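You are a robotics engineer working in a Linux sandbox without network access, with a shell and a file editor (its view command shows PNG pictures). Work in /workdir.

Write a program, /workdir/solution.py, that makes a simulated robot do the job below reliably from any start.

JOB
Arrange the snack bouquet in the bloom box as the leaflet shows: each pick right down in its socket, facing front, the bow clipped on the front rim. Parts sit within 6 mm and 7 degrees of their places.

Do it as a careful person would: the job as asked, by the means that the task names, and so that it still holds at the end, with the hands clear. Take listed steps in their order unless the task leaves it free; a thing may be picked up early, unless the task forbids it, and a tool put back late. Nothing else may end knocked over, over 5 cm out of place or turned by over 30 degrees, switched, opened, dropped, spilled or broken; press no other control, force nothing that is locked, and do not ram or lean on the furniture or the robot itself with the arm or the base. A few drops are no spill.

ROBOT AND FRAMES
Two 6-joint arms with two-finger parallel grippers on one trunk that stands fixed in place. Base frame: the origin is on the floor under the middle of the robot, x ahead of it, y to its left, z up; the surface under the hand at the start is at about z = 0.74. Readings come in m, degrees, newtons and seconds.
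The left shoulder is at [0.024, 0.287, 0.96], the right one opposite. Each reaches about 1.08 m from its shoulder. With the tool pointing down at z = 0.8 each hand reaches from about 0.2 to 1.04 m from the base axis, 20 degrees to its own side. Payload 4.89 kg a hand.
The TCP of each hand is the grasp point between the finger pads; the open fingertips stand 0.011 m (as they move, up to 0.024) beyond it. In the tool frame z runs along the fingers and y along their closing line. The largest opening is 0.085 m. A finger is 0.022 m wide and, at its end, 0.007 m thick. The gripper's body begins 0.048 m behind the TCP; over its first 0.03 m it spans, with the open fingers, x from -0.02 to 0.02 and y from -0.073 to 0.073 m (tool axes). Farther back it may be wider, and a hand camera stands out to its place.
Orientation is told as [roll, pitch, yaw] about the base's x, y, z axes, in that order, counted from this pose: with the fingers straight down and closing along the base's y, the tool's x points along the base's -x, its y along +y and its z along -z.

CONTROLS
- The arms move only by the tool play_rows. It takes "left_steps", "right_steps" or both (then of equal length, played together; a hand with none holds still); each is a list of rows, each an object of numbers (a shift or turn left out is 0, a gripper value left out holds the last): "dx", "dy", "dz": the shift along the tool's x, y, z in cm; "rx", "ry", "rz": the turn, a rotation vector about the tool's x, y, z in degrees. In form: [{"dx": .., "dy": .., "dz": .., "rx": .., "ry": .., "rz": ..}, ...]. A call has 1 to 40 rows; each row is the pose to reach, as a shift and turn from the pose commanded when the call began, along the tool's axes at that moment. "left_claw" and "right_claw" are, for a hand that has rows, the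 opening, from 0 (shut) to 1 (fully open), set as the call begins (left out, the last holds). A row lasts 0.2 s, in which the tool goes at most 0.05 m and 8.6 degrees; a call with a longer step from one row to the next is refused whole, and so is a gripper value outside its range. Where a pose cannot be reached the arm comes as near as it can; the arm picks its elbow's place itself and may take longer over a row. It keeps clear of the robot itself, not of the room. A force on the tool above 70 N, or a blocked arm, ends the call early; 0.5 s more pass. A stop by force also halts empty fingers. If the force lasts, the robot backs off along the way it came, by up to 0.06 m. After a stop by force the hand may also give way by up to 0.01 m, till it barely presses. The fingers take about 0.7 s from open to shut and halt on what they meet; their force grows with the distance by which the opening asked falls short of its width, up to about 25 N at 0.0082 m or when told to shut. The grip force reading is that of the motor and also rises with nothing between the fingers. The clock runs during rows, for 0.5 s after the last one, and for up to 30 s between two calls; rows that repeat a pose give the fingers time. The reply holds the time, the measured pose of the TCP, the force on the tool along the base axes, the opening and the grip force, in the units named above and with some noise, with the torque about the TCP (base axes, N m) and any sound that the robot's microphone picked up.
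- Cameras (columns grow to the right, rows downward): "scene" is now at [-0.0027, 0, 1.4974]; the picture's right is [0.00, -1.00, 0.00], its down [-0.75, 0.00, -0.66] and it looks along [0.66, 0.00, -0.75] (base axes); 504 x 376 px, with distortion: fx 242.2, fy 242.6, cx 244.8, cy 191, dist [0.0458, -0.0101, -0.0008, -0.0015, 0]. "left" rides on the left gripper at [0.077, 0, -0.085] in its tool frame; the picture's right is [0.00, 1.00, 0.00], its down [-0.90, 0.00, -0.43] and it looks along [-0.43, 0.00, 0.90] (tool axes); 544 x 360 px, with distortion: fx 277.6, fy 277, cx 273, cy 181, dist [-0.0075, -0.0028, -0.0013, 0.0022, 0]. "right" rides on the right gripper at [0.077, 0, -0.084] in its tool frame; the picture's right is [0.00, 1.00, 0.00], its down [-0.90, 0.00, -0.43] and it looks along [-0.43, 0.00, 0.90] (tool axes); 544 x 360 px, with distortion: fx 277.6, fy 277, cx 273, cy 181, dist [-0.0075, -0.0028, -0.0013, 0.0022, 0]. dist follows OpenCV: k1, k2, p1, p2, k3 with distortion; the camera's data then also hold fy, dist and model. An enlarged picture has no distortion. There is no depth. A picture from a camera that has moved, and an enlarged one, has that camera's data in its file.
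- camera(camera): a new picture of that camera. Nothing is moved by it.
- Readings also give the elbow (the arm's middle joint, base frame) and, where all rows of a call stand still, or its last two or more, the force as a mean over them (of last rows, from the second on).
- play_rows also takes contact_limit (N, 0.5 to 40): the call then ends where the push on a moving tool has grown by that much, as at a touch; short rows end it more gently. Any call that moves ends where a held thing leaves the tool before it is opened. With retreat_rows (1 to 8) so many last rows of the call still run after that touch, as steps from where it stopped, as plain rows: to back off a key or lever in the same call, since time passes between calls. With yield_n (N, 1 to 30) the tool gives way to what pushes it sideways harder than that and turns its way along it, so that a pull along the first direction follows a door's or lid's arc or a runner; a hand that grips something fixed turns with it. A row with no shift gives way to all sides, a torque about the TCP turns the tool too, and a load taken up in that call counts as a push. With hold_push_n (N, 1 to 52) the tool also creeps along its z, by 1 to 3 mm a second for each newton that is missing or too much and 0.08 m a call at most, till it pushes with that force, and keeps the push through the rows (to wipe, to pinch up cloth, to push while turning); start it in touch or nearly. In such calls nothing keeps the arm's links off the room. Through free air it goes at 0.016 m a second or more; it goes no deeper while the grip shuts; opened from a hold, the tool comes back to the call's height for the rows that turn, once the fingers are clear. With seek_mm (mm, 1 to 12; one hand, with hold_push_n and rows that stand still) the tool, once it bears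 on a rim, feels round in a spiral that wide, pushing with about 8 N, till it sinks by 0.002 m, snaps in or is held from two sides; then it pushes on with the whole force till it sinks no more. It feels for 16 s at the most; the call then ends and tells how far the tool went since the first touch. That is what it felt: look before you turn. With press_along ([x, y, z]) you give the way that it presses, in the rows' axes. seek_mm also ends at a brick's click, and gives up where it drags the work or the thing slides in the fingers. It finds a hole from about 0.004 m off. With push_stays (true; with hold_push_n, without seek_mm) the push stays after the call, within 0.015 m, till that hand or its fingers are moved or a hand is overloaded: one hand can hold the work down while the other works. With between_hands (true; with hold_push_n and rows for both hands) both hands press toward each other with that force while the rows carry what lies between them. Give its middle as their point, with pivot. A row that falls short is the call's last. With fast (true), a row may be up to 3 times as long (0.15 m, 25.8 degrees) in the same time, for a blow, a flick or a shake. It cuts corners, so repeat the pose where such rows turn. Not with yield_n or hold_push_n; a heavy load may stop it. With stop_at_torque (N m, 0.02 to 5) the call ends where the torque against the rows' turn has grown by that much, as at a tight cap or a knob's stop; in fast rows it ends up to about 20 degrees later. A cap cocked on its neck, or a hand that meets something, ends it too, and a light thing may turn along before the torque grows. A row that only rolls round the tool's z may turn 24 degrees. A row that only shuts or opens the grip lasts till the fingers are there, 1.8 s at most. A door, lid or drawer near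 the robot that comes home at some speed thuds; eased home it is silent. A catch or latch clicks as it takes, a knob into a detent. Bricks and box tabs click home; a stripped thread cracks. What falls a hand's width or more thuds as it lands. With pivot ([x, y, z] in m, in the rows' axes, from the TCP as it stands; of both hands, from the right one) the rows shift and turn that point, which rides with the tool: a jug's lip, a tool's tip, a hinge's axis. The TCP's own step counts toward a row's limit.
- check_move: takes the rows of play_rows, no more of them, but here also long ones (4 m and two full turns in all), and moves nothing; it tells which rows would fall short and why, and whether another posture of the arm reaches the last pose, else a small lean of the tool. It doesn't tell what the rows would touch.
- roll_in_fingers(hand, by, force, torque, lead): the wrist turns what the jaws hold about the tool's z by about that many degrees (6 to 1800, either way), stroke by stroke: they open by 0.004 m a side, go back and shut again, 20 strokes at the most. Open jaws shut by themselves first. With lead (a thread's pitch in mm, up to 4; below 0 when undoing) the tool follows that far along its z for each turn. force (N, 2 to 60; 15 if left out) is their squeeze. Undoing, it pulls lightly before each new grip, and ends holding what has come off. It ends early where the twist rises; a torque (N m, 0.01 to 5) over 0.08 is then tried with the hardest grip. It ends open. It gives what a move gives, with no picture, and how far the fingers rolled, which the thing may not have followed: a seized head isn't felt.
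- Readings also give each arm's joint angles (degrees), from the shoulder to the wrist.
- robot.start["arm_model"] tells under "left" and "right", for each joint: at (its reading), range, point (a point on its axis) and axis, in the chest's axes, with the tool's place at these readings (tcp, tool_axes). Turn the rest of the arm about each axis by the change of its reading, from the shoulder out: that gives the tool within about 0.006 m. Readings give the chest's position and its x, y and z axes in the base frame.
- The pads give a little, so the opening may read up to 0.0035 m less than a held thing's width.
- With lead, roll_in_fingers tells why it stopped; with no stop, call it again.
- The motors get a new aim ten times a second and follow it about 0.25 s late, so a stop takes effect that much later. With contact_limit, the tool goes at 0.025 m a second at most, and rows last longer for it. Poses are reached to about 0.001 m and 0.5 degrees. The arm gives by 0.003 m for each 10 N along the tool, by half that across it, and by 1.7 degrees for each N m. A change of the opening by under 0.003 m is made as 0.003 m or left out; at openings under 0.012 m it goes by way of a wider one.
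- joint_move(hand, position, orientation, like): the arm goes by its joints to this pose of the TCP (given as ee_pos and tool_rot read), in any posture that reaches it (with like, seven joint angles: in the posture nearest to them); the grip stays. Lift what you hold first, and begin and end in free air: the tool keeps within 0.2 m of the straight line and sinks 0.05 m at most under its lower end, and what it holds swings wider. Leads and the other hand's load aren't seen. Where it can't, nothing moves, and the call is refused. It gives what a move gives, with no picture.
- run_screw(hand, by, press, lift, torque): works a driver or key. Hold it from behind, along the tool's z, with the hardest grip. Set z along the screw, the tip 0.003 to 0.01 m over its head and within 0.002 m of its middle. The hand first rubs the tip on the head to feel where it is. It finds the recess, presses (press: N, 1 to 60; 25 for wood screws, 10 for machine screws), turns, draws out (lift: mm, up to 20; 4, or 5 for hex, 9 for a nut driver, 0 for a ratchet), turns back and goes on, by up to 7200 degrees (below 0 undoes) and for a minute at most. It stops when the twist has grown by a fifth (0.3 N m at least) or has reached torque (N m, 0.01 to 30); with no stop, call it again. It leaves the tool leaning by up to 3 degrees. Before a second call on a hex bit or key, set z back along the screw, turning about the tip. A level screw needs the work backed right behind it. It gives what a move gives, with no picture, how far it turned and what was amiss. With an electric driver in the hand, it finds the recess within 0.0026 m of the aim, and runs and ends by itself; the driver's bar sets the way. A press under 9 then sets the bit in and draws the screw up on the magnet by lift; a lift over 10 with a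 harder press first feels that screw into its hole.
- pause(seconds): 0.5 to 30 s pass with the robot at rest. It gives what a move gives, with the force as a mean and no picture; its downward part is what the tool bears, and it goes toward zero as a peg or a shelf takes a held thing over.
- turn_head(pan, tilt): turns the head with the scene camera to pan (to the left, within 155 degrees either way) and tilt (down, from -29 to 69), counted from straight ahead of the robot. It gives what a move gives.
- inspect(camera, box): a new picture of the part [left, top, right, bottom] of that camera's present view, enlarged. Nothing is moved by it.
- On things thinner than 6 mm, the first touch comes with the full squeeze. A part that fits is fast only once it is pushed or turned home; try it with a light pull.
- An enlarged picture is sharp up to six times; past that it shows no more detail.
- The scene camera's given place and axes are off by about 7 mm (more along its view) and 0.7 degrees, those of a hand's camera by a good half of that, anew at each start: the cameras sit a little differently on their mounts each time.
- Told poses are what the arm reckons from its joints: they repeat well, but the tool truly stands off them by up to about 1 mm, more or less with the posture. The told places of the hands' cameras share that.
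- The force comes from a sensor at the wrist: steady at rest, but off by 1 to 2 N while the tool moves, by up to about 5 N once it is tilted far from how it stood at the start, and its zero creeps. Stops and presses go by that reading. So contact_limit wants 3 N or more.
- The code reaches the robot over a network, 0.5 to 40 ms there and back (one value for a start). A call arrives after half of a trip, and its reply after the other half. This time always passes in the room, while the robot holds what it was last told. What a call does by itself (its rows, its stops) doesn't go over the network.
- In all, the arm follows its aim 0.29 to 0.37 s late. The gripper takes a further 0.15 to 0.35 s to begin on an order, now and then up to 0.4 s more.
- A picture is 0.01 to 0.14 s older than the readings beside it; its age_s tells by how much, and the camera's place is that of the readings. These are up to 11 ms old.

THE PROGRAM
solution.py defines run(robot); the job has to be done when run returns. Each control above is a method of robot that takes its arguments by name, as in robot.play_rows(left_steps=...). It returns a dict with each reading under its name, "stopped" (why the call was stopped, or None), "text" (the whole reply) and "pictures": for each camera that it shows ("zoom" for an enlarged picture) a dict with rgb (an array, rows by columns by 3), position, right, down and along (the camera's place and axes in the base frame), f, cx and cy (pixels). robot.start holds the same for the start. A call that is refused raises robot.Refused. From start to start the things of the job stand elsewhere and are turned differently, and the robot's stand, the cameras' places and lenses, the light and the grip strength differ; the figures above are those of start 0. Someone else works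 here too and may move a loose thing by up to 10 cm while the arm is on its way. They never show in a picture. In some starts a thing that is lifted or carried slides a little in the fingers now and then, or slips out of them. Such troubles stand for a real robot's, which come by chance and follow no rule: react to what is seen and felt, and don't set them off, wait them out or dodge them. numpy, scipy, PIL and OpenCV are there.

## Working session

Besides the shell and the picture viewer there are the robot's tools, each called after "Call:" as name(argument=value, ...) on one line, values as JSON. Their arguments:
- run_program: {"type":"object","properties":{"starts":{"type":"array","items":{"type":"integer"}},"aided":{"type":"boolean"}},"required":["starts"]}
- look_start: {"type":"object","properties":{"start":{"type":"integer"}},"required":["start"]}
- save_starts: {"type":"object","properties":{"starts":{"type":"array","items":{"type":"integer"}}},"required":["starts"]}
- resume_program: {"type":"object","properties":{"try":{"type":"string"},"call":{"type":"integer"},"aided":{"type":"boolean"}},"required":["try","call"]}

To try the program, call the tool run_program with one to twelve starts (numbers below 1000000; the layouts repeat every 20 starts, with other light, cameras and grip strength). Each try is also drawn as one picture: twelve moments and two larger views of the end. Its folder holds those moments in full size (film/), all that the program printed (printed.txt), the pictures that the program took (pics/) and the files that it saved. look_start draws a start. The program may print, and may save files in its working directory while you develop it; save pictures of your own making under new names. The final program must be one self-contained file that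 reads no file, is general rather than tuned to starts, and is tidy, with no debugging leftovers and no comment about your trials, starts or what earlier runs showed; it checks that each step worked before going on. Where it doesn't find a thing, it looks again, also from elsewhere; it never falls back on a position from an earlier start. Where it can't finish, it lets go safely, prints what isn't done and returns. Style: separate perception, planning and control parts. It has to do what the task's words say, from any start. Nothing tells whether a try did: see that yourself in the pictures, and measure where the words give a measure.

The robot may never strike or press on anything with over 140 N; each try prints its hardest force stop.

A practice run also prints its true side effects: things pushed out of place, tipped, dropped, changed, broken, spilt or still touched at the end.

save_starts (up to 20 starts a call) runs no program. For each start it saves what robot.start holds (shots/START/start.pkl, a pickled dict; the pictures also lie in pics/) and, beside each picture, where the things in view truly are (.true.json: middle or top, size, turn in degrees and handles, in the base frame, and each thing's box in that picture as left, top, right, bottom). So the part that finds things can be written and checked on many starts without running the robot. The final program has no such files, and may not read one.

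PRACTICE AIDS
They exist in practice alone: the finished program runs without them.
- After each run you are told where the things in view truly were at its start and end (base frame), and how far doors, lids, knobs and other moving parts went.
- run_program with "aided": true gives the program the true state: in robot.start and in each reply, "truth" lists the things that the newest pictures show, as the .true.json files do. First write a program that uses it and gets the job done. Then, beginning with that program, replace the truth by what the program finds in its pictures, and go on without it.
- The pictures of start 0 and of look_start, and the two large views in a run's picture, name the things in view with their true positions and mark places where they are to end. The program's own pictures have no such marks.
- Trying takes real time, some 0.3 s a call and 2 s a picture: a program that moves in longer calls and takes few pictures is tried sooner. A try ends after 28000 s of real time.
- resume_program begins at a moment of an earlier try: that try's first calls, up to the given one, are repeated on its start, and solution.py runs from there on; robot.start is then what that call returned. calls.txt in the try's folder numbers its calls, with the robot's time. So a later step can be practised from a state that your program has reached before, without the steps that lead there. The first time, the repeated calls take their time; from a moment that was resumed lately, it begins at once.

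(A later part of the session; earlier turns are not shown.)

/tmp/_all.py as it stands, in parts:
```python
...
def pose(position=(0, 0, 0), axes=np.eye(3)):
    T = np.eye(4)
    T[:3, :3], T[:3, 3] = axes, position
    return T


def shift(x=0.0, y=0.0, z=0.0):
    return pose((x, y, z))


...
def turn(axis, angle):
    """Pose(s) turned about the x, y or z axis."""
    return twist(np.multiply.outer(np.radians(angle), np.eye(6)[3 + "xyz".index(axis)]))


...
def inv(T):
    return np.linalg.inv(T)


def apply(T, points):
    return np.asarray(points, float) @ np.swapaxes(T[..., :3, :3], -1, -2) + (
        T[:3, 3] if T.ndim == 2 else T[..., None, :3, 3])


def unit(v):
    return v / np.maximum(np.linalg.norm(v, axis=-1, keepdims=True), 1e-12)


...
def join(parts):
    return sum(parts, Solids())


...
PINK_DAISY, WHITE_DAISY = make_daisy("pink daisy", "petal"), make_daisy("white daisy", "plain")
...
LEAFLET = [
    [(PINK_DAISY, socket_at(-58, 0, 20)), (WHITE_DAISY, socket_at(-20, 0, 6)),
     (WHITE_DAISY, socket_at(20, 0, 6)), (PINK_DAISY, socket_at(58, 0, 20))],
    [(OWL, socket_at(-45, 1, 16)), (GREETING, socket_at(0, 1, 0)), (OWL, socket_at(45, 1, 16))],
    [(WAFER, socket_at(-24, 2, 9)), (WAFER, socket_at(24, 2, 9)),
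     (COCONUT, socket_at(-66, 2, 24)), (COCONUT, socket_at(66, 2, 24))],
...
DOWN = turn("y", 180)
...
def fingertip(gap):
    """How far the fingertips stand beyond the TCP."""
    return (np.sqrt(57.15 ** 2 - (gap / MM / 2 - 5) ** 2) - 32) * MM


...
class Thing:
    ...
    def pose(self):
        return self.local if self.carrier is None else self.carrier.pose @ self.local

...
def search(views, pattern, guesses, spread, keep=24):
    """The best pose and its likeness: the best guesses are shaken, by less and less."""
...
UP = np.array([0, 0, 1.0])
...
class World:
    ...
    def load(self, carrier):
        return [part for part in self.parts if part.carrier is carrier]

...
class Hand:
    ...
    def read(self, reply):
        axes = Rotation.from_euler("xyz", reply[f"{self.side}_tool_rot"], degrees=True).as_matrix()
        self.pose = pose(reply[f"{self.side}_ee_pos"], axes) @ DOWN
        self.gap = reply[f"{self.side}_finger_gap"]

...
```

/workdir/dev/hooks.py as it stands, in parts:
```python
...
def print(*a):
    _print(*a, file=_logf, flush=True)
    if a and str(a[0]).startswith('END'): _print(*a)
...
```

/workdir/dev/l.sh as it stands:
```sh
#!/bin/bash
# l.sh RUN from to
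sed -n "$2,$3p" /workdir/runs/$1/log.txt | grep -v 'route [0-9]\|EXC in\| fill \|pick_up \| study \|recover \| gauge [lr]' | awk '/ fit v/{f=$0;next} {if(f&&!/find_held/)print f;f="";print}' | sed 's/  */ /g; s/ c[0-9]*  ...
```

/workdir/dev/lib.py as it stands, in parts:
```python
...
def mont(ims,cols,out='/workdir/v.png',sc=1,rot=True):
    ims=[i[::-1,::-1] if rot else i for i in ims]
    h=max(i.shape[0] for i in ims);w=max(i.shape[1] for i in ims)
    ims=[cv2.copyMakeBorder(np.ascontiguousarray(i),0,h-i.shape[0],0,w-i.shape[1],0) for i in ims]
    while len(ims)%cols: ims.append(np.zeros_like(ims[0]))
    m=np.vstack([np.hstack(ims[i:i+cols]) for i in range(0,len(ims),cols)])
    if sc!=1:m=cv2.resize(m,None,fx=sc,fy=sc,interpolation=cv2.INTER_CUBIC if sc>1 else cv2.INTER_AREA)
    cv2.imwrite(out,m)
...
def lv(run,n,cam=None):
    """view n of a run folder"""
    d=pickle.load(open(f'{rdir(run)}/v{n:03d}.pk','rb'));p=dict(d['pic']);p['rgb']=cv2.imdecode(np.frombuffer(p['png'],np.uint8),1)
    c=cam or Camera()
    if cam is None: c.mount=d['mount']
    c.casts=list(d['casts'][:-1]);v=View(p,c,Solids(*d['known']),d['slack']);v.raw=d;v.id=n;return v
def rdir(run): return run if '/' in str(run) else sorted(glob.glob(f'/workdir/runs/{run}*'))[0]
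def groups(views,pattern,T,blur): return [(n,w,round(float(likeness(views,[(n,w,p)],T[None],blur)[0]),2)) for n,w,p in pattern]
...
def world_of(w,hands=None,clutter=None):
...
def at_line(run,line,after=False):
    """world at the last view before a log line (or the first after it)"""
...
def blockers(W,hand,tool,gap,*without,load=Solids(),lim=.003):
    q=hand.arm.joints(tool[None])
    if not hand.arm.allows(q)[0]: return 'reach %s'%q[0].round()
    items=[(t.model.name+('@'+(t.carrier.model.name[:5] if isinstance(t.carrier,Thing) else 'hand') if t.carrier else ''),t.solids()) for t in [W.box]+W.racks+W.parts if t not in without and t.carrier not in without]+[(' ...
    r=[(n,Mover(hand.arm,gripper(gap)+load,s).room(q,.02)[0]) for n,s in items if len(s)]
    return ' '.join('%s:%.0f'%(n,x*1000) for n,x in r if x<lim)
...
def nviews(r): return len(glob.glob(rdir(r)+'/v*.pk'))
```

View /workdir/v.png

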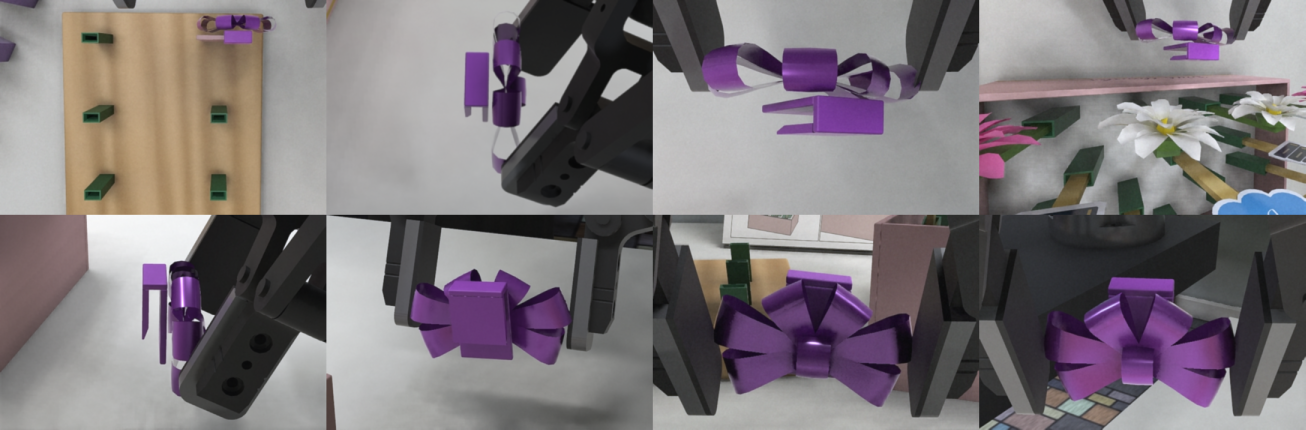

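```bash
cd /workdir && sed -n 538,546p runs/026_start51/log.txt | cut -c1-120; grep -n 'fit v.*\-3[0-9][0-9]\.[0-9 ]* 740\. ' runs/026_start51/log.txt | sed 's/  */ /g' | cut -c1-100;  dev/l.sh 026_start51 553 668 110
```

```text
 2135 c861     fit v200-202 -> Fit([ 434.61 -136.26  846.7 ] -28.0 sh 0.38 n 364) 
 2135 c861     fit v200-202 -> Fit([ 437.43 -137.7   846.74] -30.9 sh 0.47 n 335) 
 2135 c861     fit v200-202 -> Fit([ 437.36 -137.76  845.92] -29.6 sh 0.46 n 356) 
 2135 c861     fit v200-202 -> Fit([ 434.07 -135.81  846.76] -30.8 sh 0.60 n 389) 
 2135 c861     fit v200-202 -> Fit([ 434.05 -135.87  845.99] -30.7 sh 0.60 n 389) 
 2135 c861     fit v200-202 -> Fit([ 435.29 -136.4   850.19] -30.7 sh 0.51 n 368) 
 2135 c861     fit v200-202 -> Fit([ 434.11 -135.92  845.87] -30.7 sh 0.61 n 390) 
 2135 c861     fit v200-202 -> Fit([ 435.15 -136.35  850.5 ] -30.7 sh 0.52 n 365) 
 2135 c861     find_held v200-202 bow -> <[ 434. -136.  846.] -31> 
16: 104 c55 fit v21-23 -> Fit([ 633.18 -375.61 740. ] -63.5 sh 0.96 n 419) 
22: 131 c65 fit v27-27 -> Fit([ 633.22 -374.83 740. ] -63.4 sh 0.92 n 118) 
43: 205 c97 fit v33-33 -> Fit([ 633.85 -374.11 740. ] -63.4 sh 0.93 n 181) 
45: 223 c105 fit v34-34 -> Fit([ 634.05 -374.08 740. ] -63.4 sh 0.93 n 153) 
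52: 227 c108 fit v35-35 -> Fit([ 633.74 -374.4 740. ] -63.3 sh 0.95 n 157) 
73: 307 c143 fit v41-41 -> Fit([ 633.79 -374.42 740. ] -63.2 sh 0.81 n 181) 
180: 776 c318 fit v88-88 -> Fit([ 628.76 -377.45 740. ] -62.4 sh 0.75 n 205) 
202: 854 c352 fit v94-94 -> Fit([ 627.7 -377.08 740. ] -62.1 sh 0.94 n 197) 
223: 929 c384 fit v100-100 -> Fit([ 627.51 -377.42 740. ] -62.1 sh 0.87 n 170) 
534: 2102 c846 fit v199-199 -> Fit([ 628.08 -376.91 740. ] -62.1 sh 0.84 n 166) 
Trouble: stopped in row 15 (right hand): the held thing left the tool; the commanded pose is now the measured 
 2164 closed right 0.0 17.2 [-0.9, -2.4, 0.8]
 2164 lose bow
 2164 hunt bow
 2188 find_bow v205-207 -> (<[570. -97. 794.] -55> 0.134) 
 2205 find_bow v208-210 -> (<[ 577. -112. 828.] 154> 0.027) 
 2226 find_bow v211-213 -> (<[ 574. -107. 787.] 143> 0.215) 
 2244 find_bow v214-216 -> (<[ 571. -106. 798.] 128> 0.219) 
 2265 find_bow v217-219 -> (<[561. -97. 788.] 144> 0.275) 
 2289 find_bow v220-222 -> (<[ 570. -115. 818.] 161> 0.203) 
 2305 find_bow v223-225 -> (<[ 576. -107. 797.] 147> 0.271) 
 2305 lose bow
Trouble: the bow is not where it lay.
 2305 hunt bow
 2326 find_bow v226-228 -> (<[575. -99. 777.] -22> 0.152) 
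 2345 find_bow v229-231 -> (<[ 572. -105. 799.] 139> 0.248) 
 2364 find_bow v232-234 -> (<[575. -96. 776.] 160> 0.186) 
 2387 find_bow v235-237 -> (<[ 570. -101. 801.] 146> 0.228) 
 2404 find_bow v238-240 -> (<[ 565. -103. 837.] 148> 0.030) 
 2425 find_bow v241-243 -> (<[ 574. -107. 787.] 143> 0.223) 
 2442 find_bow v244-246 -> (<[ 559. -106. 814.] -65> 0.193) 
 2460 find_bow v247-249 -> (<[583. -88. 793.] -68> 0.179) 
 2483 find_bow v250-252 -> (<[ 566. -107. 812.] 121> 0.250) 
 2505 find_bow v253-255 -> (<[588. -96. 747.] 119> 0.106) 
 2526 find_bow v256-258 -> (<[ 868. -132. 798.] -6> 0.136) 
 2547 find_bow v259-261 -> (<[ 859. -138. 807.] 35> 0.085) 
 2570 find_bow v262-264 -> (<[281. -31. 878.] 0> 0.001) 
 2590 find_bow v265-267 -> (<[503. 118. 813.] -57> 0.001) 
 2613 find_bow v268-270 -> (<[ 742. -548. 786.] 57> 0.115) 
 2632 find_bow v271-273 -> (<[703. 367. 877.] -37> 0.001) 
 2650 find_bow v274-276 -> (<[ 730. -565. 803.] 118> 0.082) 
 2670 find_bow v277-279 -> (<[634. 34. 859.] 112> 0.001) 
 2688 find_bow v280-282 -> (<[ 521. -535. 805.] 161> 0.012) 
 2708 find_bow v283-285 -> (<[252. 363. 865.] -10> 0.001) 
 2722 find_bow v286-288 -> (<[536. 553. 822.] -162> 0.001) 
 2738 find_bow v289-291 -> (<[586. 462. 859.] 111> 0.001) 
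 2754 find_bow v292-294 -> (<[337. 550. 827.] -163> 0.001) 
the bow is nowhere to be seen
 2754 audit 
 2775 fit v295-298 -> Fit([604.64 -62.82 740. ] -38.3 sh 0.14 n 674) 
Trouble: the bloom box is not where it was.
 2775 find_again bloom box
 2775 park left
 2775 park right
 2782 find_stand v299-299 bloom box -> (<[600. -67. 740.] -38> 0.039) 
 2795 find_stand v300-302 bloom box -> (<[608. -55. 740.] -39> 0.025) 
 2795 fit v300-302 -> Fit([610.02 -56.01 740. ] -38.3 sh 0.83 n 499) 
 2795 audit 
 2815 fit v303-306 -> Fit([610.17 -56.27 740. ] -38.4 sh 0.81 n 609) 
 2815 hunt bow
 2830 find_bow v307-309 -> (<[ 571. -109. 797.] 133> 0.212) 
 2845 find_bow v310-312 -> (<[ 565. -107. 808.] 131> 0.323) 
 2859 find_bow v313-315 -> (<[ 583. -104. 803.] 171> 0.346) 
 2877 find_bow v316-318 -> (<[573. -97. 819.] -38> 0.314) 
 2896 find_bow v319-321 -> (<[ 570. -108. 800.] 130> 0.305) 
 2896 lose bow
Trouble: the bow is not where it lay.
 2896 hunt bow
 2912 find_bow v322-324 -> (<[ 571. -108. 797.] 134> 0.222) 
 2926 find_bow v325-327 -> (<[ 568. -106. 803.] 118> 0.296) 
 2940 find_bow v328-330 -> (<[ 568. -108. 803.] 127> 0.307) 
 2940 plan_rescue bow -> 
 2940 plan_drag bow -> 
Trouble: no way to pick up the bow where it lies.
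 2957 find_bow v331-333 -> (<[ 568. -107. 801.] 139> 0.263) 
 2957 plan_rescue bow -> 
 2957 plan_drag bow -> 
 2957 take left bow
 2986 touch, left [-3.8 0.14 0.61] F [1.0, 0.4, 0.8] gap 0.0721
 2989 closed left 0.0 14.1 [4.0, -3.0, 7.5]
Trouble: the fingers did not close on the bow.
 3018 find_bow v334-336 -> (<[571. -94. 807.] -64> 0.289) 
 3032 find_bow v337-339 -> (<[574. -96. 811.] -69> 0.340) 
 3032 plan_rescue bow -> 
 3032 plan_drag bow -> 
Trouble: no way to pick up the bow where it lies.
 3052 find_bow v340-342 -> (<[564. -87. 800.] 140> 0.303) grep: warning: stray \ before -
```

```bash
cd /workdir && dev/l.sh 026_start28 422 428 110; dev/l.sh 026_start28 441 497 110 | grep -v 'plan_'; dev/l.sh 026_start28 535 600 110| grep -v 'fit v'; cat >> dev/lib.py <<'E'
def at_view(r,n):
    v=lv(r,n);e=pickle.load(open(rdir(r)+'/end.pk','rb'));return v,world_of(v.raw['world'],v.raw['hands'],e['clutter'])
def im(r,n): return np.clip(lv(r,n).image*180,0,255).astype(np.uint8)[:,:,::-1]
def history(r,name,a=1,b=None,tol=2):
    """prints each new true pose of the named things"""
    seen=[]
    for n in range(a,(b or nviews(r))+1):
        d=pickle.load(open(f'{rdir(r)}/v{n:03d}.pk','rb'))
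        for t in d['truth'] or []:
            x=np.array([*np.array(t['centre'])*1000,t['yaw'],t.get('tilt') or 0]) if name in t['name'] else None
            if x is not None and not any(abs(x-y).max()<=tol for y in seen): seen.append(x);print('v%d t%d %s'%(n,d['t'],t['name'][:8]),x.round().astype(int).tolist())
E
python3 -c "
exec(open('/workdir/dev/lib.py').read());history('026_start28','bow');history('026_start51','bloom');history('026_start51','bow',205)"
```

```text
 1747 find_held v158-160 bow -> <[441. -69. 841.] -60> 
 1747 gauge moved [0.15 1.18 0.88] [ 1.47 2.7 -0.07] gap 56.800000000000004
 1765 fit v162-162 -> Fit([607.38 -2.74 740. ] -123.0 sh 1.00 n 40) 
 1772 force [-0.7 1.3 0.7]
 1779 force [-6.8 -3.3 19.4]
 1798 STOP stopped in row 4 (right hand): the held thing left the tool; the commanded pose is now the measured
 1814 find_bow v163-165 -> (<[552. 17. 791.] 83> 0.185) 
 1836 find_bow v166-168 -> (<[562. 39. 800.] 39> 0.254) 
 1850 find_bow v169-171 -> (<[560. 38. 799.] 45> 0.292) 
 1863 find_bow v172-174 -> (<[562. 38. 802.] 24> 0.278) 
Trouble: no way to pick up the bow where it lies.
 1879 find_bow v175-177 -> (<[563. 38. 801.] 28> 0.276) 
Trouble: no way to pick up the bow where it lies.
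 1895 find_bow v178-180 -> (<[563. 42. 806.] 38> 0.269) 
Trouble: no way to pick up the bow where it lies.
 1910 find_bow v181-183 -> (<[579. 20. 806.] -117> 0.307) 
 1924 find_bow v184-186 -> (<[569. 23. 818.] -124> 0.379) 
 1924 take left bow
 1944 closed left 56.0 29.9 [-2.5, 5.1, 2.4]
 1947 set_in left bow
 1976 find_held v187-189 bow -> <[ 441. -103. 840.] -117> 
 1976 gauge moved [-2.99 -0.41 0.42] [-4.52 -2.92 2.65] gap 55.5
 1985 fit v190-190 -> Fit([608.14 -2.2 740. ] -122.2 sh 0.98 n 131) 
 1987 DROP bow <[ 479. 35. 1034.] -123>
 1989 SOUND thud
 2282 find_held v222-224 bow -> <[440. 35. 841.] -62> 
 2282 gauge moved [ 0.38 -0.61 1. ] [ 3.86 1.61 -1.68] gap 56.800000000000004
 2304 force [-0.4 1. -0.3]
 2310 force [-6.5 -4.2 20. ]
 2313 force [-4. -0.2 7.7]
 2316 force [-3.3 1.3 1.2]
 2319 force [-3. 1.5 -1.1]
 2322 force [-0.1 0.9 0.5]
 2325 force [-0.6 0.9 0.5]
 2328 force [-0.3 1.4 0.9]
Trouble: the bow did not go into its seat.
 2335 closed right 56.800000000000004 30.2 [-0.2, 0.9, 0.1]
 2335 set_in right bow
 2347 find_held v227-229 bow -> <[436. 104. 913.] -94> 
 2347 gauge moved [ 0.67 -3.17 3.2 ] [ 7.02 1.05 -4.47] gap 56.800000000000004
 2369 force [-5.1 3. 1.1]
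 2375 force [-6.1 0.2 18. ]
 2378 force [-5. 1.6 7.9]
 2381 force [-3.1 3.4 1.5]
 2384 force [-2.3 3.8 -0.8]
 2395 press_home bow
 2395 plan_press bow -> (right <[ 0. -79. 86.] 0>) 
 2406 closed right 0.0 24.0 [-0.4, 0.0, -0.1]
 2422 touch, left [ 0.56 28.75 15.04] F [-3.0, 2.5, 3.7] gap 0.0
 2426 touch, left [ 0.85 28.47 14.71] F [-3.8, 2.5, 5.2] gap 0.0
 2431 touch, left [ 1.55 27.21 14.1 ] F [-3.1, 2.6, 4.0] gap 0.0
 2432 touch, left [ 1.53 26.94 14.42] F [-1.7, 3.1, 3.1] gap 0.0
 2442 audit 
 2459 presence v233-236 bow -> 0.810 
 2459 finish 
END [] cpu 114
v1 t9 clip-on  [537, -254, 786, -76, 1]
v62 t563 clip-on  [540, -254, 786, -76, 2]
v158 t1741 clip-on  [435, -72, 827, -60, 2]
v161 t1762 clip-on  [500, 42, 1051, -122, 1]
v162 t1765 clip-on  [539, 44, 814, -122, 1]
v163 t1806 clip-on  [559, 30, 808, -122, 2]
v187 t1962 clip-on  [432, -101, 827, -117, 6]
v190 t1985 clip-on  [458, 41, 1058, -123, 1]
v191 t1998 clip-on  [472, -230, 750, 177, 100]
v222 t2277 clip-on  [434, 32, 827, -63, 4]
v225 t2291 clip-on  [538, 41, 1050, -123, 1]
v227 t2343 clip-on  [431, 105, 898, -89, 8]
v230 t2356 clip-on  [538, 42, 1050, -118, 2]
v231 t2361 clip-on  [539, 42, 815, -117, 1]
v233 t2449 clip-on  [558, 32, 794, -122, 0]
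v1 t8 bloom bo [604, -64, 774, -38, 0]
v205 t2178 bloom bo [611, -57, 774, -39, 0]
v334 t3011 bloom bo [606, -49, 774, -41, 0]
v393 t3365 bloom bo [608, -46, 774, -41, 0]
v205 t2178 clip-on  [574, -106, 807, -44, 29]
v334 t3011 clip-on  [567, -96, 805, -45, 24]
v393 t3365 clip-on  [569, -94, 805, -43, 20]
```

```bash
cd /workdir && dev/l.sh 026_start40 100 130 110;  echo ...; dev/l.sh 026_start40 672 722 110; python3 -c "
exec(open('/workdir/dev/lib.py').read());r='026_start40';history(r,'pink',40,100)
mont([im(r,n) for n in (59,60,61)],3,sc=.8)"
```

```text
 423 DROP pink daisy <[698. -54. 900.] 46>
 425 SOUND thud
Trouble: injected drop.
 426 closed right 0.0 23.9 [-1.2, -0.9, -1.0]
 426 lose pink daisy
 442 presence v49-51 pink daisy -> 0.223 
 442 find_standing v49-51 pink daisy -> 
 442 hunt pink daisy
 457 find_loose v52-54 pink daisy -> (<[835. -10. 766.] 114> 0.310) 
 478 find_loose v55-57 pink daisy -> (<[835. -11. 767.] 122> 0.491) 
 478 fit v55-57 -> Fit([834.51 -9.71 766.46] 128.3 sh 0.93 n 168) 
 498 find_loose v58-60 pink daisy -> (<[835. -11. 769.] 119> 0.491) 
 498 fit v58-60 -> Fit([834.55 -9.6 766.34] 118.2 sh 0.96 n 164) 
 498 plan_rescue pink daisy -> 
 498 plan_drag pink daisy -> 
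Trouble: no way to pick up the pink daisy where it lies.
 519 find_loose v61-63 pink daisy -> (<[835. -8. 768.] 117> 0.496) 
 519 fit v61-63 -> Fit([834.59 -9.77 766.63] 115.2 sh 0.97 n 167) 
 519 plan_rescue pink daisy -> 
...
 2830 find_held v269-271 bow -> <[ 686. -245. 841.] 59> 
 2830 gauge moved [ 0.53 -1.11 0.89] [ 1.03 -1.35 -0.32] gap 56.800000000000004
 2848 fit v273-273 -> Fit([688.14 -7.66 740. ] 38.4 sh 0.92 n 135) 
 2855 force [ 1.6 -3.8 0.8]
 2862 force [ 2.2 -5.3 16.8]
 2865 force [ 3.7 -4.4 7.6]
 2868 force [ 3.2 -3.2 1.1]
 2871 force [ 2.4 -1.3 -0.5]
 2874 force [ 2.2 -1.4 -2.7]
 2885 press_home bow
 2885 plan_press bow -> (right <[ 0. -79. 86.] 0>) 
 2893 closed right 0.0 25.7 [-0.1, 0.3, 0.2]
 2900 fit v274-274 -> Fit([686.98 -6.04 740. ] 38.2 sh 0.82 n 168) 
 2909 touch, left [-0.91 25.43 13.63] F [-2.0, 2.7, 0.8] gap 0.0
 2914 touch, left [-0.96 20.52 10.72] F [0.0, 0.2, 6.5] gap 0.0
 2918 audit 
 2940 fit v275-278 -> Fit([686.47 -5.59 740. ] 38.3 sh 0.82 n 697) 
 2940 presence v275-278 bow -> 0.851 
 2956 find_loose v279-281 pink daisy -> (<[827. 14. 744.] 138> 0.479) 
 2956 fit v279-281 -> Fit([827.69 14.09 741.08] 134.1 sh 0.83 n 150) 
 2956 plan_rescue pink daisy -> 
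 2956 plan_drag pink daisy -> (right <[785. -40. 779.] -30>) 
 2956 drag pink daisy right
 2962 closed right 0.0 25.8 [-1.3, 0.0, -0.5]
 2979 touch, left [ 5.5 0.27 13.87] F [0.2, 1.2, 2.3] gap 0.0
Trouble: the right hand did not get where it was sent.
 3010 find_loose v282-284 pink daisy -> (<[824. 16. 745.] 138> 0.452) 
 3010 fit v282-284 -> Fit([825.18 15.71 741.31] 134.6 sh 0.92 n 131) 
 3010 plan_rescue pink daisy -> 
 3010 plan_drag pink daisy -> (right <[782. -38. 781.] 150>) 
 3010 drag pink daisy right
 3017 closed right 0.0 23.5 [-1.1, 0.5, 0.1]
 3029 touch, left [-5.43 -0.1 13.85] F [0.2, -0.5, 1.8] gap 0.0
 3055 find_loose v285-287 pink daisy -> (<[820. 18. 744.] 141> 0.455) 
 3055 fit v285-287 -> Fit([821.75 17.79 741.7 ] 137.3 sh 0.80 n 146) 
 3055 plan_rescue pink daisy -> 
 3055 plan_drag pink daisy -> (right <[781. -38. 780.] 150>) 
 3055 drag pink daisy right
 3062 closed right 0.0 22.7 [-1.4, -0.7, -0.6]
v40 t314 pink dai [660, -88, 821, 35, 20]
v40 t314 pink dai [813, -92, 801, -31, 2]
v46 t401 pink dai [653, -207, 846, 120, 0]
v49 t432 pink dai [794, -29, 757, 116, 110]
v70 t623 pink dai [795, -25, 756, 121, 107]
v73 t669 pink dai [795, -24, 756, 124, 106]
v83 t750 pink dai [795, -21, 754, 129, 104]
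v86 t795 pink dai [796, -18, 748, 134, 90]
```

View /workdir/v.png

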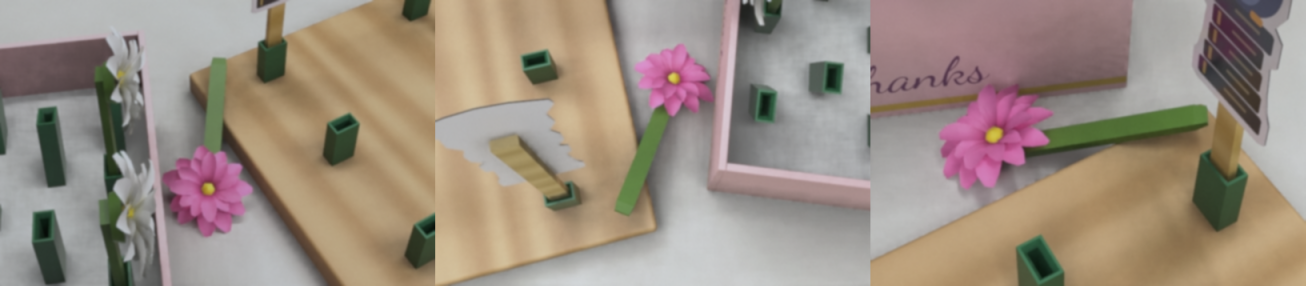

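```bash
cd /workdir && dev/l.sh 026_start40 136 215 110 | grep -v 'find_loose\|plan_rescue\|closed'; dev/l.sh 026_start40 780 830 100 | grep 'presence\|audit\|lose\|standing'; cat > /tmp/t.py <<'E'
exec(open('/workdir/dev/lib.py').read())
for n in (61,86):
    v,W=at_view('026_start40',n);p=[p for p in W.parts if not p.carrier and p.model is PINK_DAISY][0];seat=LEAFLET[0][3][1]
    for h in W.hands: h.pose=h.home
    along=p.pose[:3,2];across=unit(np.cross(UP,along));level=pose(p.pose[:3,3],np.column_stack([along,across,np.cross(along,across)]));print(p.pose)
    for h in W.hands:
      for lean in (-30,-15,0,15,30):
        print(h.side[0],lean,[blockers(W,h,level@shift(.02,0,-.004)@turn('y',lean)@turn('z',s)@DOWN@shift(z=-fingertip(.008)),.015,p) for s in (0,180)])
E
python3 /tmp/t.py
```

```text
 540 fit v64-66 -> Fit([834.52 -9.73 766.05] 123.8 sh 0.97 n 164) 
 540 plan_drag pink daisy -> (right <[773. -53. 781.] -90>) 
 540 drag pink daisy right
 561 touch, left [ 5.07 0.2 12.07] F [-2.5, -0.8, -0.4] gap 0.0
 586 fit v67-69 -> Fit([833.78 -5.62 764.46] 130.9 sh 0.95 n 166) 
 586 plan_drag pink daisy -> (right <[775. -53. 782.] 90>) 
 586 drag pink daisy right
 603 touch, left [-4.74 0.14 11. ] F [-1.8, -0.4, 0.1] gap 0.0
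 632 fit v70-72 -> Fit([832.99 -1.64 763.2 ] 132.2 sh 0.96 n 164) 
 632 plan_drag pink daisy -> (right <[776. -53. 782.] 90>) 
 632 drag pink daisy right
 649 touch, left [-4.72 0. 10.84] F [-2.4, -0.4, -0.7] gap 0.0
Trouble: no way to pick up the pink daisy where it lies.
 678 fit v73-75 -> Fit([832.22 1.32 761.87] 123.3 sh 0.97 n 167) 
 678 plan_drag pink daisy -> 
Trouble: no way to pick up the pink daisy where it lies.
 678 audit 
 699 fit v76-79 -> Fit([689.31 -6.52 740. ] 38.4 sh 0.81 n 1918) 
 699 presence v76-79 white daisy -> 0.809 
 699 presence v76-79 pink daisy -> 0.924 
 699 presence v76-79 white daisy -> 0.778 
 714 fit v80-82 -> Fit([832.14 0.95 762.3 ] 132.5 sh 0.98 n 166) 
 714 plan_drag pink daisy -> (right <[776. -52. 782.] 90>) 
 714 drag pink daisy right
 731 touch, left [-4. -0.36 10.67] F [-2.3, -0.5, -0.2] gap 0.0
 759 fit v83-85 -> Fit([830.11 7.51 758.53] 135.1 sh 0.95 n 162) 
 759 plan_drag pink daisy -> (right <[777. -50. 781.] 90>) 
 759 drag pink daisy right
 775 touch, left [-4.77 -0.93 11.66] F [-1.8, 0.3, -0.9] gap 0.0
 804 fit v86-88 -> Fit([827.88 13.84 741.63] 134.3 sh 0.85 n 151) 
 804 plan_drag pink daisy -> 
Trouble: no way to pick up the pink daisy where it lies.
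 821 fit v89-91 -> Fit([827.7 13.91 741.59] 134.3 sh 0.89 n 151) 
 821 plan_drag pink daisy -> 
Trouble: no way to pick up the pink daisy where it lies.
 821 audit 
 3333 closed right 0.0 26.3 [-1.0, 0.1, -0.9]
 3379 closed right 0.0 26.2 [-2.2, -0.4, -1.0]
 3418 closed right 0.0 23.4 [-1.0, 0.4, 0.0]
 3458 closed right 0.0 23.3 [-1.4, 0.3, -0.3]
 3501 closed right 0.0 24.3 [0.1, 0.1, -0.8]
 3528 audit 
 3540 presence v318-321 white daisy -> 0.545 
 3540 presence v318-321 pink daisy -> 0.844 
 3540 presence v318-321 white daisy -> 0.517 
 3540 lose white daisy
 3540 lose white daisy
 3552 presence v322-324 white daisy -> 0.660 
[[-0.47  0.25 -0.85  0.83]
 [ 0.87  0.26 -0.41 -0.01]
 [ 0.12 -0.93 -0.34  0.77]
 [ 0.    0.    0.    1.  ]]
l -30 ['bloom box:-0 flower rack:-0 owl@flowe:-29', 'bloom box:-0 flower rack:-0 owl@flowe:-29']
l -15 ['bloom box:-11 flower rack:1 owl@flowe:-26 white daisy@bloom:-2', 'bloom box:-11 flower rack:1 white daisy@bloom:-7 owl@flowe:-26 white daisy@bloom:-5']
l 0 ['bloom box:-15 flower rack:-2 owl@flowe:-1 white daisy@bloom:-20', 'bloom box:-15 flower rack:-2 white daisy@bloom:-17 owl@flowe:-11 white daisy@bloom:-20']
l 15 ['bloom box:-14 flower rack:-4 white daisy@bloom:-17 owl@flowe:-8 white daisy@bloom:-29 money@snack:-31', 'bloom box:-22 flower rack:-4 white daisy@bloom:-17 pink daisy@bloom:-1 white daisy@bloom:-29 money@snack:-31']
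l 30 ['bloom box:-23 flower rack:-7 white daisy@bloom:-41 pink daisy@bloom:-20 white daisy@bloom:-29 wafer@snack:-7 money@snack:-45', 'bloom box:-26 flower rack:-7 white daisy@bloom:-41 pink daisy@bloom:-20 white daisy@bloom:-29 wafer@snack:-7 money@snack:-45 table:2']
r -30 ['reach [ 19.  74.  22.  86.  91. 174.]', 'bloom box:-0 flower rack:-0 owl@flowe:-29']
r -15 ['reach [ 19.  60.  54. 119.  89. 173.]', 'bloom box:-11 flower rack:1 white daisy@bloom:-7 owl@flowe:-26 white daisy@bloom:-5']
r 0 ['reach [ 18.  55.  72. 146.  87. 173.]', 'bloom box:-15 flower rack:-2 white daisy@bloom:-17 owl@flowe:-11 white daisy@bloom:-20']
r 15 ['reach [ 18.  54.  83. 172.  85. 173.]', 'bloom box:-22 flower rack:-4 white daisy@bloom:-17 pink daisy@bloom:-1 white daisy@bloom:-29']
r 30 ['reach [ 17.  59.  88. 196.  83. 174.]', 'bloom box:-26 flower rack:-7 white daisy@bloom:-41 pink daisy@bloom:-20 white daisy@bloom:-29 table:2']
[[-0.65 -0.1  -0.76  0.83]
 [ 0.65  0.45 -0.61  0.01]
 [ 0.4  -0.89 -0.23  0.76]
 [ 0.    0.    0.    1.  ]]
l -30 ['bloom box:-1 flower rack:-7 owl@flowe:-6', 'bloom box:-1 flower rack:-7 owl@flowe:-6']
l -15 ['bloom box:-8 flower rack:-4 owl@flowe:-21 white daisy@bloom:1', 'bloom box:-8 flower rack:-4 owl@flowe:-21']
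l 0 ['bloom box:-13 flower rack:-6 owl@flowe:-12 white daisy@bloom:-13', 'bloom box:-13 flower rack:-6 owl@flowe:-12 white daisy@bloom:-13']
l 15 ['bloom box:-15 flower rack:-9 white daisy@bloom:-3 white daisy@bloom:-23 money@snack:-5', 'bloom box:-15 flower rack:-9 white daisy@bloom:-3 owl@flowe:3 white daisy@bloom:-23 money@snack:-5']
l 30 ['bloom box:-18 flower rack:-9 white daisy@bloom:-22 pink daisy@bloom:-1 white daisy@bloom:-23 money@snack:-52 table:3', 'bloom box:-18 flower rack:-9 white daisy@bloom:-22 pink daisy@bloom:-1 white daisy@bloom:-23 money@snack:-52 table:3']
r -30 ['reach [ 21.  nan  nan  nan  95. 163.]', 'reach [ 21.  nan  nan  nan  95. -17.]']
r -15 ['bloom box:-8 flower rack:-4 owl@flowe:-21 white daisy@bloom:1', 'bloom box:-8 flower rack:-4 owl@flowe:-21']
r 0 ['bloom box:-13 flower rack:-6 owl@flowe:-12 white daisy@bloom:-13', 'bloom box:-13 flower rack:-6 owl@flowe:-12 white daisy@bloom:-13']
r 15 ['bloom box:-15 flower rack:-9 white daisy@bloom:-3 white daisy@bloom:-23', 'bloom box:-15 flower rack:-9 white daisy@bloom:-3 owl@flowe:3 white daisy@bloom:-23']
r 30 ['bloom box:-18 flower rack:-9 white daisy@bloom:-22 pink daisy@bloom:-1 white daisy@bloom:-23 table:3', 'bloom box:-18 flower rack:-9 white daisy@bloom:-22 pink daisy@bloom:-1 white daisy@bloom:-23 table:3']
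```

```bash
cd /workdir && cat > dev/t_drops.py <<'E'
exec(open('/workdir/dev/lib.py').read())
for r in sorted(glob.glob('/workdir/runs/'+sys.argv[1])):
    L=open(r+'/log.txt').read().split('\n');ctx='';g=0
    for i,l in enumerate(L):
        m=re.search(r' (set_in|hand_over|lay_down|take) (left|right) (.*)| (pinch) (.*) (left|right)',l)
        if m and 'EXC' not in l: ctx=m[1] or m[4];kind=(m[3] or m[5]).strip();g=0
        if 'gauge moved' in l: g=1
        if ' DROP ' in l or l.startswith('Trouble') and 'held thing' in l:
            W=at_line(r,i);B=W.box.pose;fr=re.search(r'<\[(.*)\]',l);o='%s %s %-9s %s%d %s'%(r[-11:].replace('_start','/'),'inj' if fr else 'NAT',kind[:9],ctx[:4],g,apply(inv(B),np.array(fr[1].split(),float)/1e3).__mul__(100).round() if fr else '')
            res=[];at=None
            for l2 in L[i+2:]:
                m=re.search(r'find_(loose|standing) v\S+ %s -> \(?<\[(.*)\] \S+ ?([\d.]*)'%kind if kind!='bow' else r'find_(bow) v\S+ -> \(<\[(.*)\] \S+ ([\d.]*)',l2)
                if m and at is None and (not m[3] or float(m[3])>.15): at=(apply(inv(B),np.array(m[2].split(),float)/1e3)*100).round()
                if l2.startswith('Trouble') and kind in l2: res.append(l2.split()[1]+l2.split()[2][:3]+l2.split()[4][:4])
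                m=re.search(r' (set_in|drag|take|pinch) (left |right )?%s'%kind,l2)
                if m and 'EXC' not in l2:
                    res.append(m[1][:4])
                    if m[1]=='set_in': break
            print(o,'->',at,' '.join(k for k,_ in itertools.groupby(res))[:60])
E
python3 dev/t_drops.py '026*'; grep -n 'Trouble.*not where it was' runs/02[056]*/log.txt | cut -c6-
```

```text
026/24 inj pink dais set_0 [ 22. -15.  13.] -> [27. -3.  3.] nowaypick take thefinnot pinc thefinnot nowaypass pinc thefi
026/28 inj white dai set_1 [ 10. -11.   8.] -> [  9. -11.   1.] pinc set_
026/28 NAT bow       set_1  -> [ 1. -6.  5.] nowaypick take set_
026/28 inj bow       set_1 [  4. -13.  29.] -> [25.  0.  1.] pinc set_
026/33 inj bow       set_0 [-20.   8.  13.] -> [-28.  16.   2.] pinc set_
026/40 inj pink dais set_1 [-2. -4. 16.] -> [11. -9.  3.] nowaypick drag nowaypick drag nowaypick drag nowaypick drag 
026/40 NAT wafer     set_0  -> [-25.  -2.   0.] pinc set_
026/40 NAT wafer     set_0  -> [-23. -20.   1.] pinc set_
026/40 inj coconut   set_0 [-4. 22. 18.] -> [-6. 24.  5.] pinc set_
026/40 inj money     set_0 [-11.  11.  14.] -> [-13.  13.   2.] pinc set_
026/40 NAT money     set_0  -> [-4.  7.  0.] pinc set_
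026/43 NAT white dai set_0  -> [22. -3.  1.] pinc set_
026/43 NAT white dai set_1  -> [14. -9.  2.] take set_
026/43 inj coconut   set_1 [-6. -7. 31.] -> [-19.  -1.   1.] pinc set_
026/43 inj money     set_0 [ -4. -10.   8.] -> [  4. -18.  -0.] pinc set_
026/43 inj bow       set_1 [  1. -11.  27.] -> [ -7. -12.   2.] pinc set_
026/43 NAT bow       pinc0  -> [ -7. -12.   2.] pinc set_
026/47 inj owl       set_1 [ -3. -11.  14.] -> [ -3. -11.   0.] pinc set_
026/47 inj bow       set_0 [  8. -13.  15.] -> [15. -8.  2.] pinc set_
026/51 inj pink dais set_1 [ 4. -8. 13.] -> [  9. -23.   1.] pinc set_
026/51 inj owl       set_0 [ 26. -16.   7.] -> [ 26. -17.   2.] pinc set_
026/51 inj owl       set_0 [-11. -16.  17.] -> [ -9. -14.   0.] pinc set_
026/51 NAT bow       set_1  -> [ 0. -5.  5.] thebownot nowaypick take thefinnot nowaypick take thefinnot 
026/56 inj money     set_0 [-19.  -6.  15.] -> [-19.  -6.   0.] pinc set_
026/56 NAT bow       set_1  -> [-12. -23.   6.] pinc set_
026/56 NAT bow       set_1  -> [ 27. -44.   4.] 
020_start34/log.txt:509:Trouble: the bloom box is not where it was.
020_start5/log.txt:80:Trouble: the flower rack is not where it was.
025_start13/log.txt:483:Trouble: the bloom box is not where it was.
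025_start17/log.txt:527:Trouble: the bloom box is not where it was.
025_start18/log.txt:374:Trouble: the bloom box is not where it was.
025_start18/log.txt:400:Trouble: the bloom box is not where it was.
025_start18/log.txt:426:Trouble: the bloom box is not where it was.
025_start18/log.txt:452:Trouble: the bloom box is not where it was.
025_start18/log.txt:632:Trouble: the snack rack is not where it was.
025_start18/log.txt:661:Trouble: the bloom box is not where it was.
025_start4/log.txt:676:Trouble: the bloom box is not where it was.
025_start4/log.txt:702:Trouble: the bloom box is not where it was.
025_start4/log.txt:728:Trouble: the bloom box is not where it was.
025_start4/log.txt:754:Trouble: the bloom box is not where it was.
025_start4/log.txt:780:Trouble: the bloom box is not where it was.
025_start4/log.txt:805:Trouble: the bloom box is not where it was.
025_start7/log.txt:264:Trouble: the flower rack is not where it was.
025_start7/log.txt:610:Trouble: the bloom box is not where it was.
025_start7/log.txt:636:Trouble: the bloom box is not where it was.
025_start7/log.txt:662:Trouble: the bloom box is not where it was.
025_start7/log.txt:686:Trouble: the bloom box is not where it was.
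025_start7/log.txt:710:Trouble: the bloom box is not where it was.
026_start51/log.txt:604:Trouble: the bloom box is not where it was.
```

```bash
cd /workdir && dev/l.sh 026_start51 92 165 120 | grep -v 'force \|find_held\|find_loose'; grep -h 'presence v[0-9]*-[0-9]* ' runs/026*/log.txt | awk '{split($4,a,"-"); if (substr(a[1],2)+3==a[2]) print $5,$(NF)}' | sort | awk '{if($1!=p){printf "\n%s:",$1;n=0};p=$1; if(n++<8)printf " %s",$2}'; python3 -c "
exec(open('/workdir/dev/lib.py').read());print();history('026_start51','bow',40,90,0)"
```

```text
 354 closed right 0.0 19.3 [-0.4, 0.0, -1.2]
 354 lose pink daisy
 367 presence v45-47 pink daisy -> 0.046 
 367 find_standing v45-47 pink daisy -> 
 367 hunt pink daisy
 399 fit v51-53 -> Fit([ 535.06 -296.35 755.96] 122.0 sh 0.85 n 260) 
 418 fit v54-56 -> Fit([ 535.07 -296.7 755.61] 122.0 sh 0.82 n 265) 
 418 plan_rescue pink daisy -> (left <[-0. 15. 32.] -99> 0.008 0.022) 
 418 pinch pink daisy left
 438 presence v57-57 pink daisy -> 1.000 
 446 closed left 4.0 19.6 [0.2, -0.2, -0.1]
 450 hand_over left pink daisy
 467 gauge moved [-0.13 -0.46 -2.57] [-1.36 0.98 -3.07] gap 4.0
 483 closed right 8.0 23.9 [-0.5, -3.8, 0.7]
 497 set_in right pink daisy
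 526 gauge moved [-0.02 -1.23 0.37] [-0.21 0.01 -0.56] gap 8.0
 539 fit v65-65 -> Fit([602.92 -63.39 740. ] -37.8 sh 0.88 n 285) 
 558 touch, left [-1.32 0.16 8.44] F [1.1, -0.1, 2.1] gap 0.008
 563 hunt white daisy
 596 fit v69-71 -> Fit([ 602.57 -319.38 790.22] -45.4 sh 0.83 n 259) 
 615 fit v72-74 -> Fit([ 603.17 -319.8 789.92] -45.3 sh 0.83 n 263) 
 615 plan_rescue white daisy -> (right <[ 1. 15. 14.] -147> 0.008 0.022) 
 615 pinch white daisy right
 627 presence v75-75 white daisy -> 1.000 
 635 closed right 4.0 20.2 [-0.9, -0.1, -1.0]
 639 hand_over right white daisy
 662 gauge moved [-1.8 -1.71 1.82] [-0.96 2.1 -1.84] gap 4.0
 683 closed left 10.8 23.7 [3.1, 0.7, 2.4]
 692 set_in left white daisy

bow: 0.802 0.810 0.812 0.822 0.851 0.866 0.866 0.873
coconut: 0.745 0.753 0.786 0.790 0.790 0.800 0.809 0.810
greeting: 0.868 0.881 0.932 0.940 0.942 0.951 0.966 0.983
money: 0.742 0.746 0.748 0.785 0.791 0.817 0.817 0.823
owl: 0.791 0.802 0.814 0.820 0.835 0.849 0.857 0.860
pink: 0.756 0.758 0.780 0.789 0.802 0.809 0.822 0.822
wafer: 0.226 0.746 0.763 0.771 0.808 0.830 0.833 0.833
white: 0.517 0.545 0.778 0.784 0.790 0.809 0.810 0.831
v40 t274 clip-on  [527, -375, 786, -63, 2]
v42 t333 clip-on  [526, -377, 786, -63, 2]
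v76 t652 clip-on  [515, -369, 786, -62, 2]
```

```bash
cd /workdir && cat > /tmp/t.py <<'E'
import glob,re,numpy as np
np.set_printoptions(precision=1,suppress=True,linewidth=170)
D=[];LEFT=[]
for r in sorted(glob.glob('/workdir/runs/02[056]*')):
    L=open(r+'/log.txt').read().split('\n')
    for i,l in enumerate(L):
        m=re.search(r' set_in (left|right) (.*)',l)
        if m and 'bow' not in l and 'EXC' not in l:
            F=[];T=[];res=''
            for x in L[i+1:]:
                if re.search(r' (set_in|take|hunt|audit|pick_up|fill) ',x) and 'EXC' not in x: break
                if ' force [' in x: F.append(float(x.split('[')[1].strip('] ').split()[2]))
                if 'touch, left' in x and F: T.append(np.linalg.norm(np.array(x.split('[')[1].split(']')[0].split(),float))-9)
                if x.startswith('Trouble'): res='FAIL';break
            if len(F)==4 or len(T)>1: print(r[-11:],m[2][:6],np.array(F[1:])-F[0],np.array(T),res)
            if len(F)==2 and not res: D.append(F[1]-F[0]);LEFT+=T[-1:]
print(np.percentile(D,[0,5,25,50,75,95,100]),np.percentile(LEFT,[0,5,25,50,75,95,100]))
E
python3 /tmp/t.py | cut -c1-90 | awk 'NR%1==0' | tail -70
```

```text
025_start10 wafer [3.8] [2.1 1.6] 
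025_start10 wafer [3.2] [1.6 1.6] 
025_start10 money [4.5] [2.  1.9] 
025_start10 money [2.8] [2.4 1.8] 
025_start12 white  [3.1] [3.7 1.2] 
025_start12 owl [4.1] [3.2 3. ] 
025_start12 owl [3.7] [2.5 2.2] 
025_start13 owl [2.7] [2.5 1.7] 
025_start13 owl [3.7] [2.3 1.5] 
025_start17 white  [1.2 1.5 0.3] [] FAIL
025_start17 owl [2.8] [2.7 2.5] 
025_start17 owl [3.1] [3. 3.] 
025_start17 coconu [ 0.7  3.3 -1. ] [-0.5] 
025_start17 money [2.7] [2.2 1.9] 
025_start17 money [4.3] [1.5 1.5] 
025_start17 money [5.] [1.6 1.1] 
025_start18 owl [4.] [3.2 3.4] 
025_start18 owl [2.4] [2.9 3.1] 
025_start18 coconu [-0.1  0.  -0.1] [] FAIL
025_start19 owl [5.7] [3.1 2.6] 
025_start19 owl [3.6] [2.4 2. ] 
/025_start2 owl [5.3] [2.9 0.5] 
/025_start2 owl [3.] [3.3 1.2] 
/025_start4 owl [3.3] [3.4 3.4] 
/025_start6 owl [3.8] [2.6 2.4] 
/025_start6 owl [2.8] [2.  1.7] 
/025_start6 wafer [ 1.4  2.6 -2.2] [0.9] 
/025_start7 owl [2.1] [2.8 2.6] 
/025_start7 owl [5.3] [2.9 2.7] 
026_start24 owl [2.5] [2.4 2.2] 
026_start24 owl [4.4] [2.7 2.7] 
026_start28 owl [3.6] [2.9 2.5] 
026_start28 owl [4.4] [3.3 2.7] 
026_start28 money [4.9] [ 1.7 -0.1] 
026_start33 owl [2.6] [3.1 3. ] 
026_start33 owl [3.2] [3.  3.1] 
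026_start33 money [1.5] [1.9 2. ] 
026_start40 white  [4.7] [1.7 1.6] 
026_start40 owl [4.2] [3.  2.9] 
026_start40 owl [2.1] [2.6 2.2] 
026_start40 money [ 0.8  1.3 -1.9] [0.2] 
026_start43 pink d [5.2] [3.2 3. ] 
026_start43 owl [1.6] [3.6 3. ] 
026_start43 owl [-0.3 -0.3 -0.4] [] FAIL
026_start43 owl [ 1.4  1.5 -1.9] [2.8 2.4] 
026_start43 money [3.3] [2.  1.5] 
026_start47 owl [3.6] [3.4 3.5] 
026_start47 owl [1.5] [2.3 2.2] 
026_start47 money [2.1] [3.4 3.4] 
026_start49 pink d [4.2] [1.6 1.5] 
026_start49 owl [3.1] [2.7 2.5] 
026_start49 owl [5.] [2.7 2.1] 
026_start49 money [3.6] [1.5 1.3] 
026_start49 money [3.1] [2.7 2.7] 
026_start51 owl [2.8] [2.8 1.1] 
026_start51 owl [4.7] [3.5 2.7] 
026_start54 owl [3.] [2.8 2.9] 
026_start54 owl [4.1] [2.  2.1] 
026_start54 money [4.2] [2.7 2.7] 
026_start54 money [3.7] [1.6 1.6] 
026_start56 pink d [2.2] [6.2 5.9] 
026_start56 owl [4.4] [2.8 2.9] 
026_start56 greeti [ 1.2  2.1 -2.7] [-2.4] 
026_start56 owl [5.] [3.4 3.3] 
026_start56 wafer [3.8] [1.6 1.6] 
026_start56 wafer [-0.1  3.9 -0.5] [8.5 8.2 7.6] 
026_start56 money [3.2] [1.6 1.3] 
026_start56 money [4.6] [1.9 1.8] 
026_start56 money [4.4] [1.9 1.7] 
[-1.2  1.9  2.6  3.4  4.2  5.1  5.9] [-3.8 -0.8 -0.   0.6  1.4  2.9  6.2]
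```

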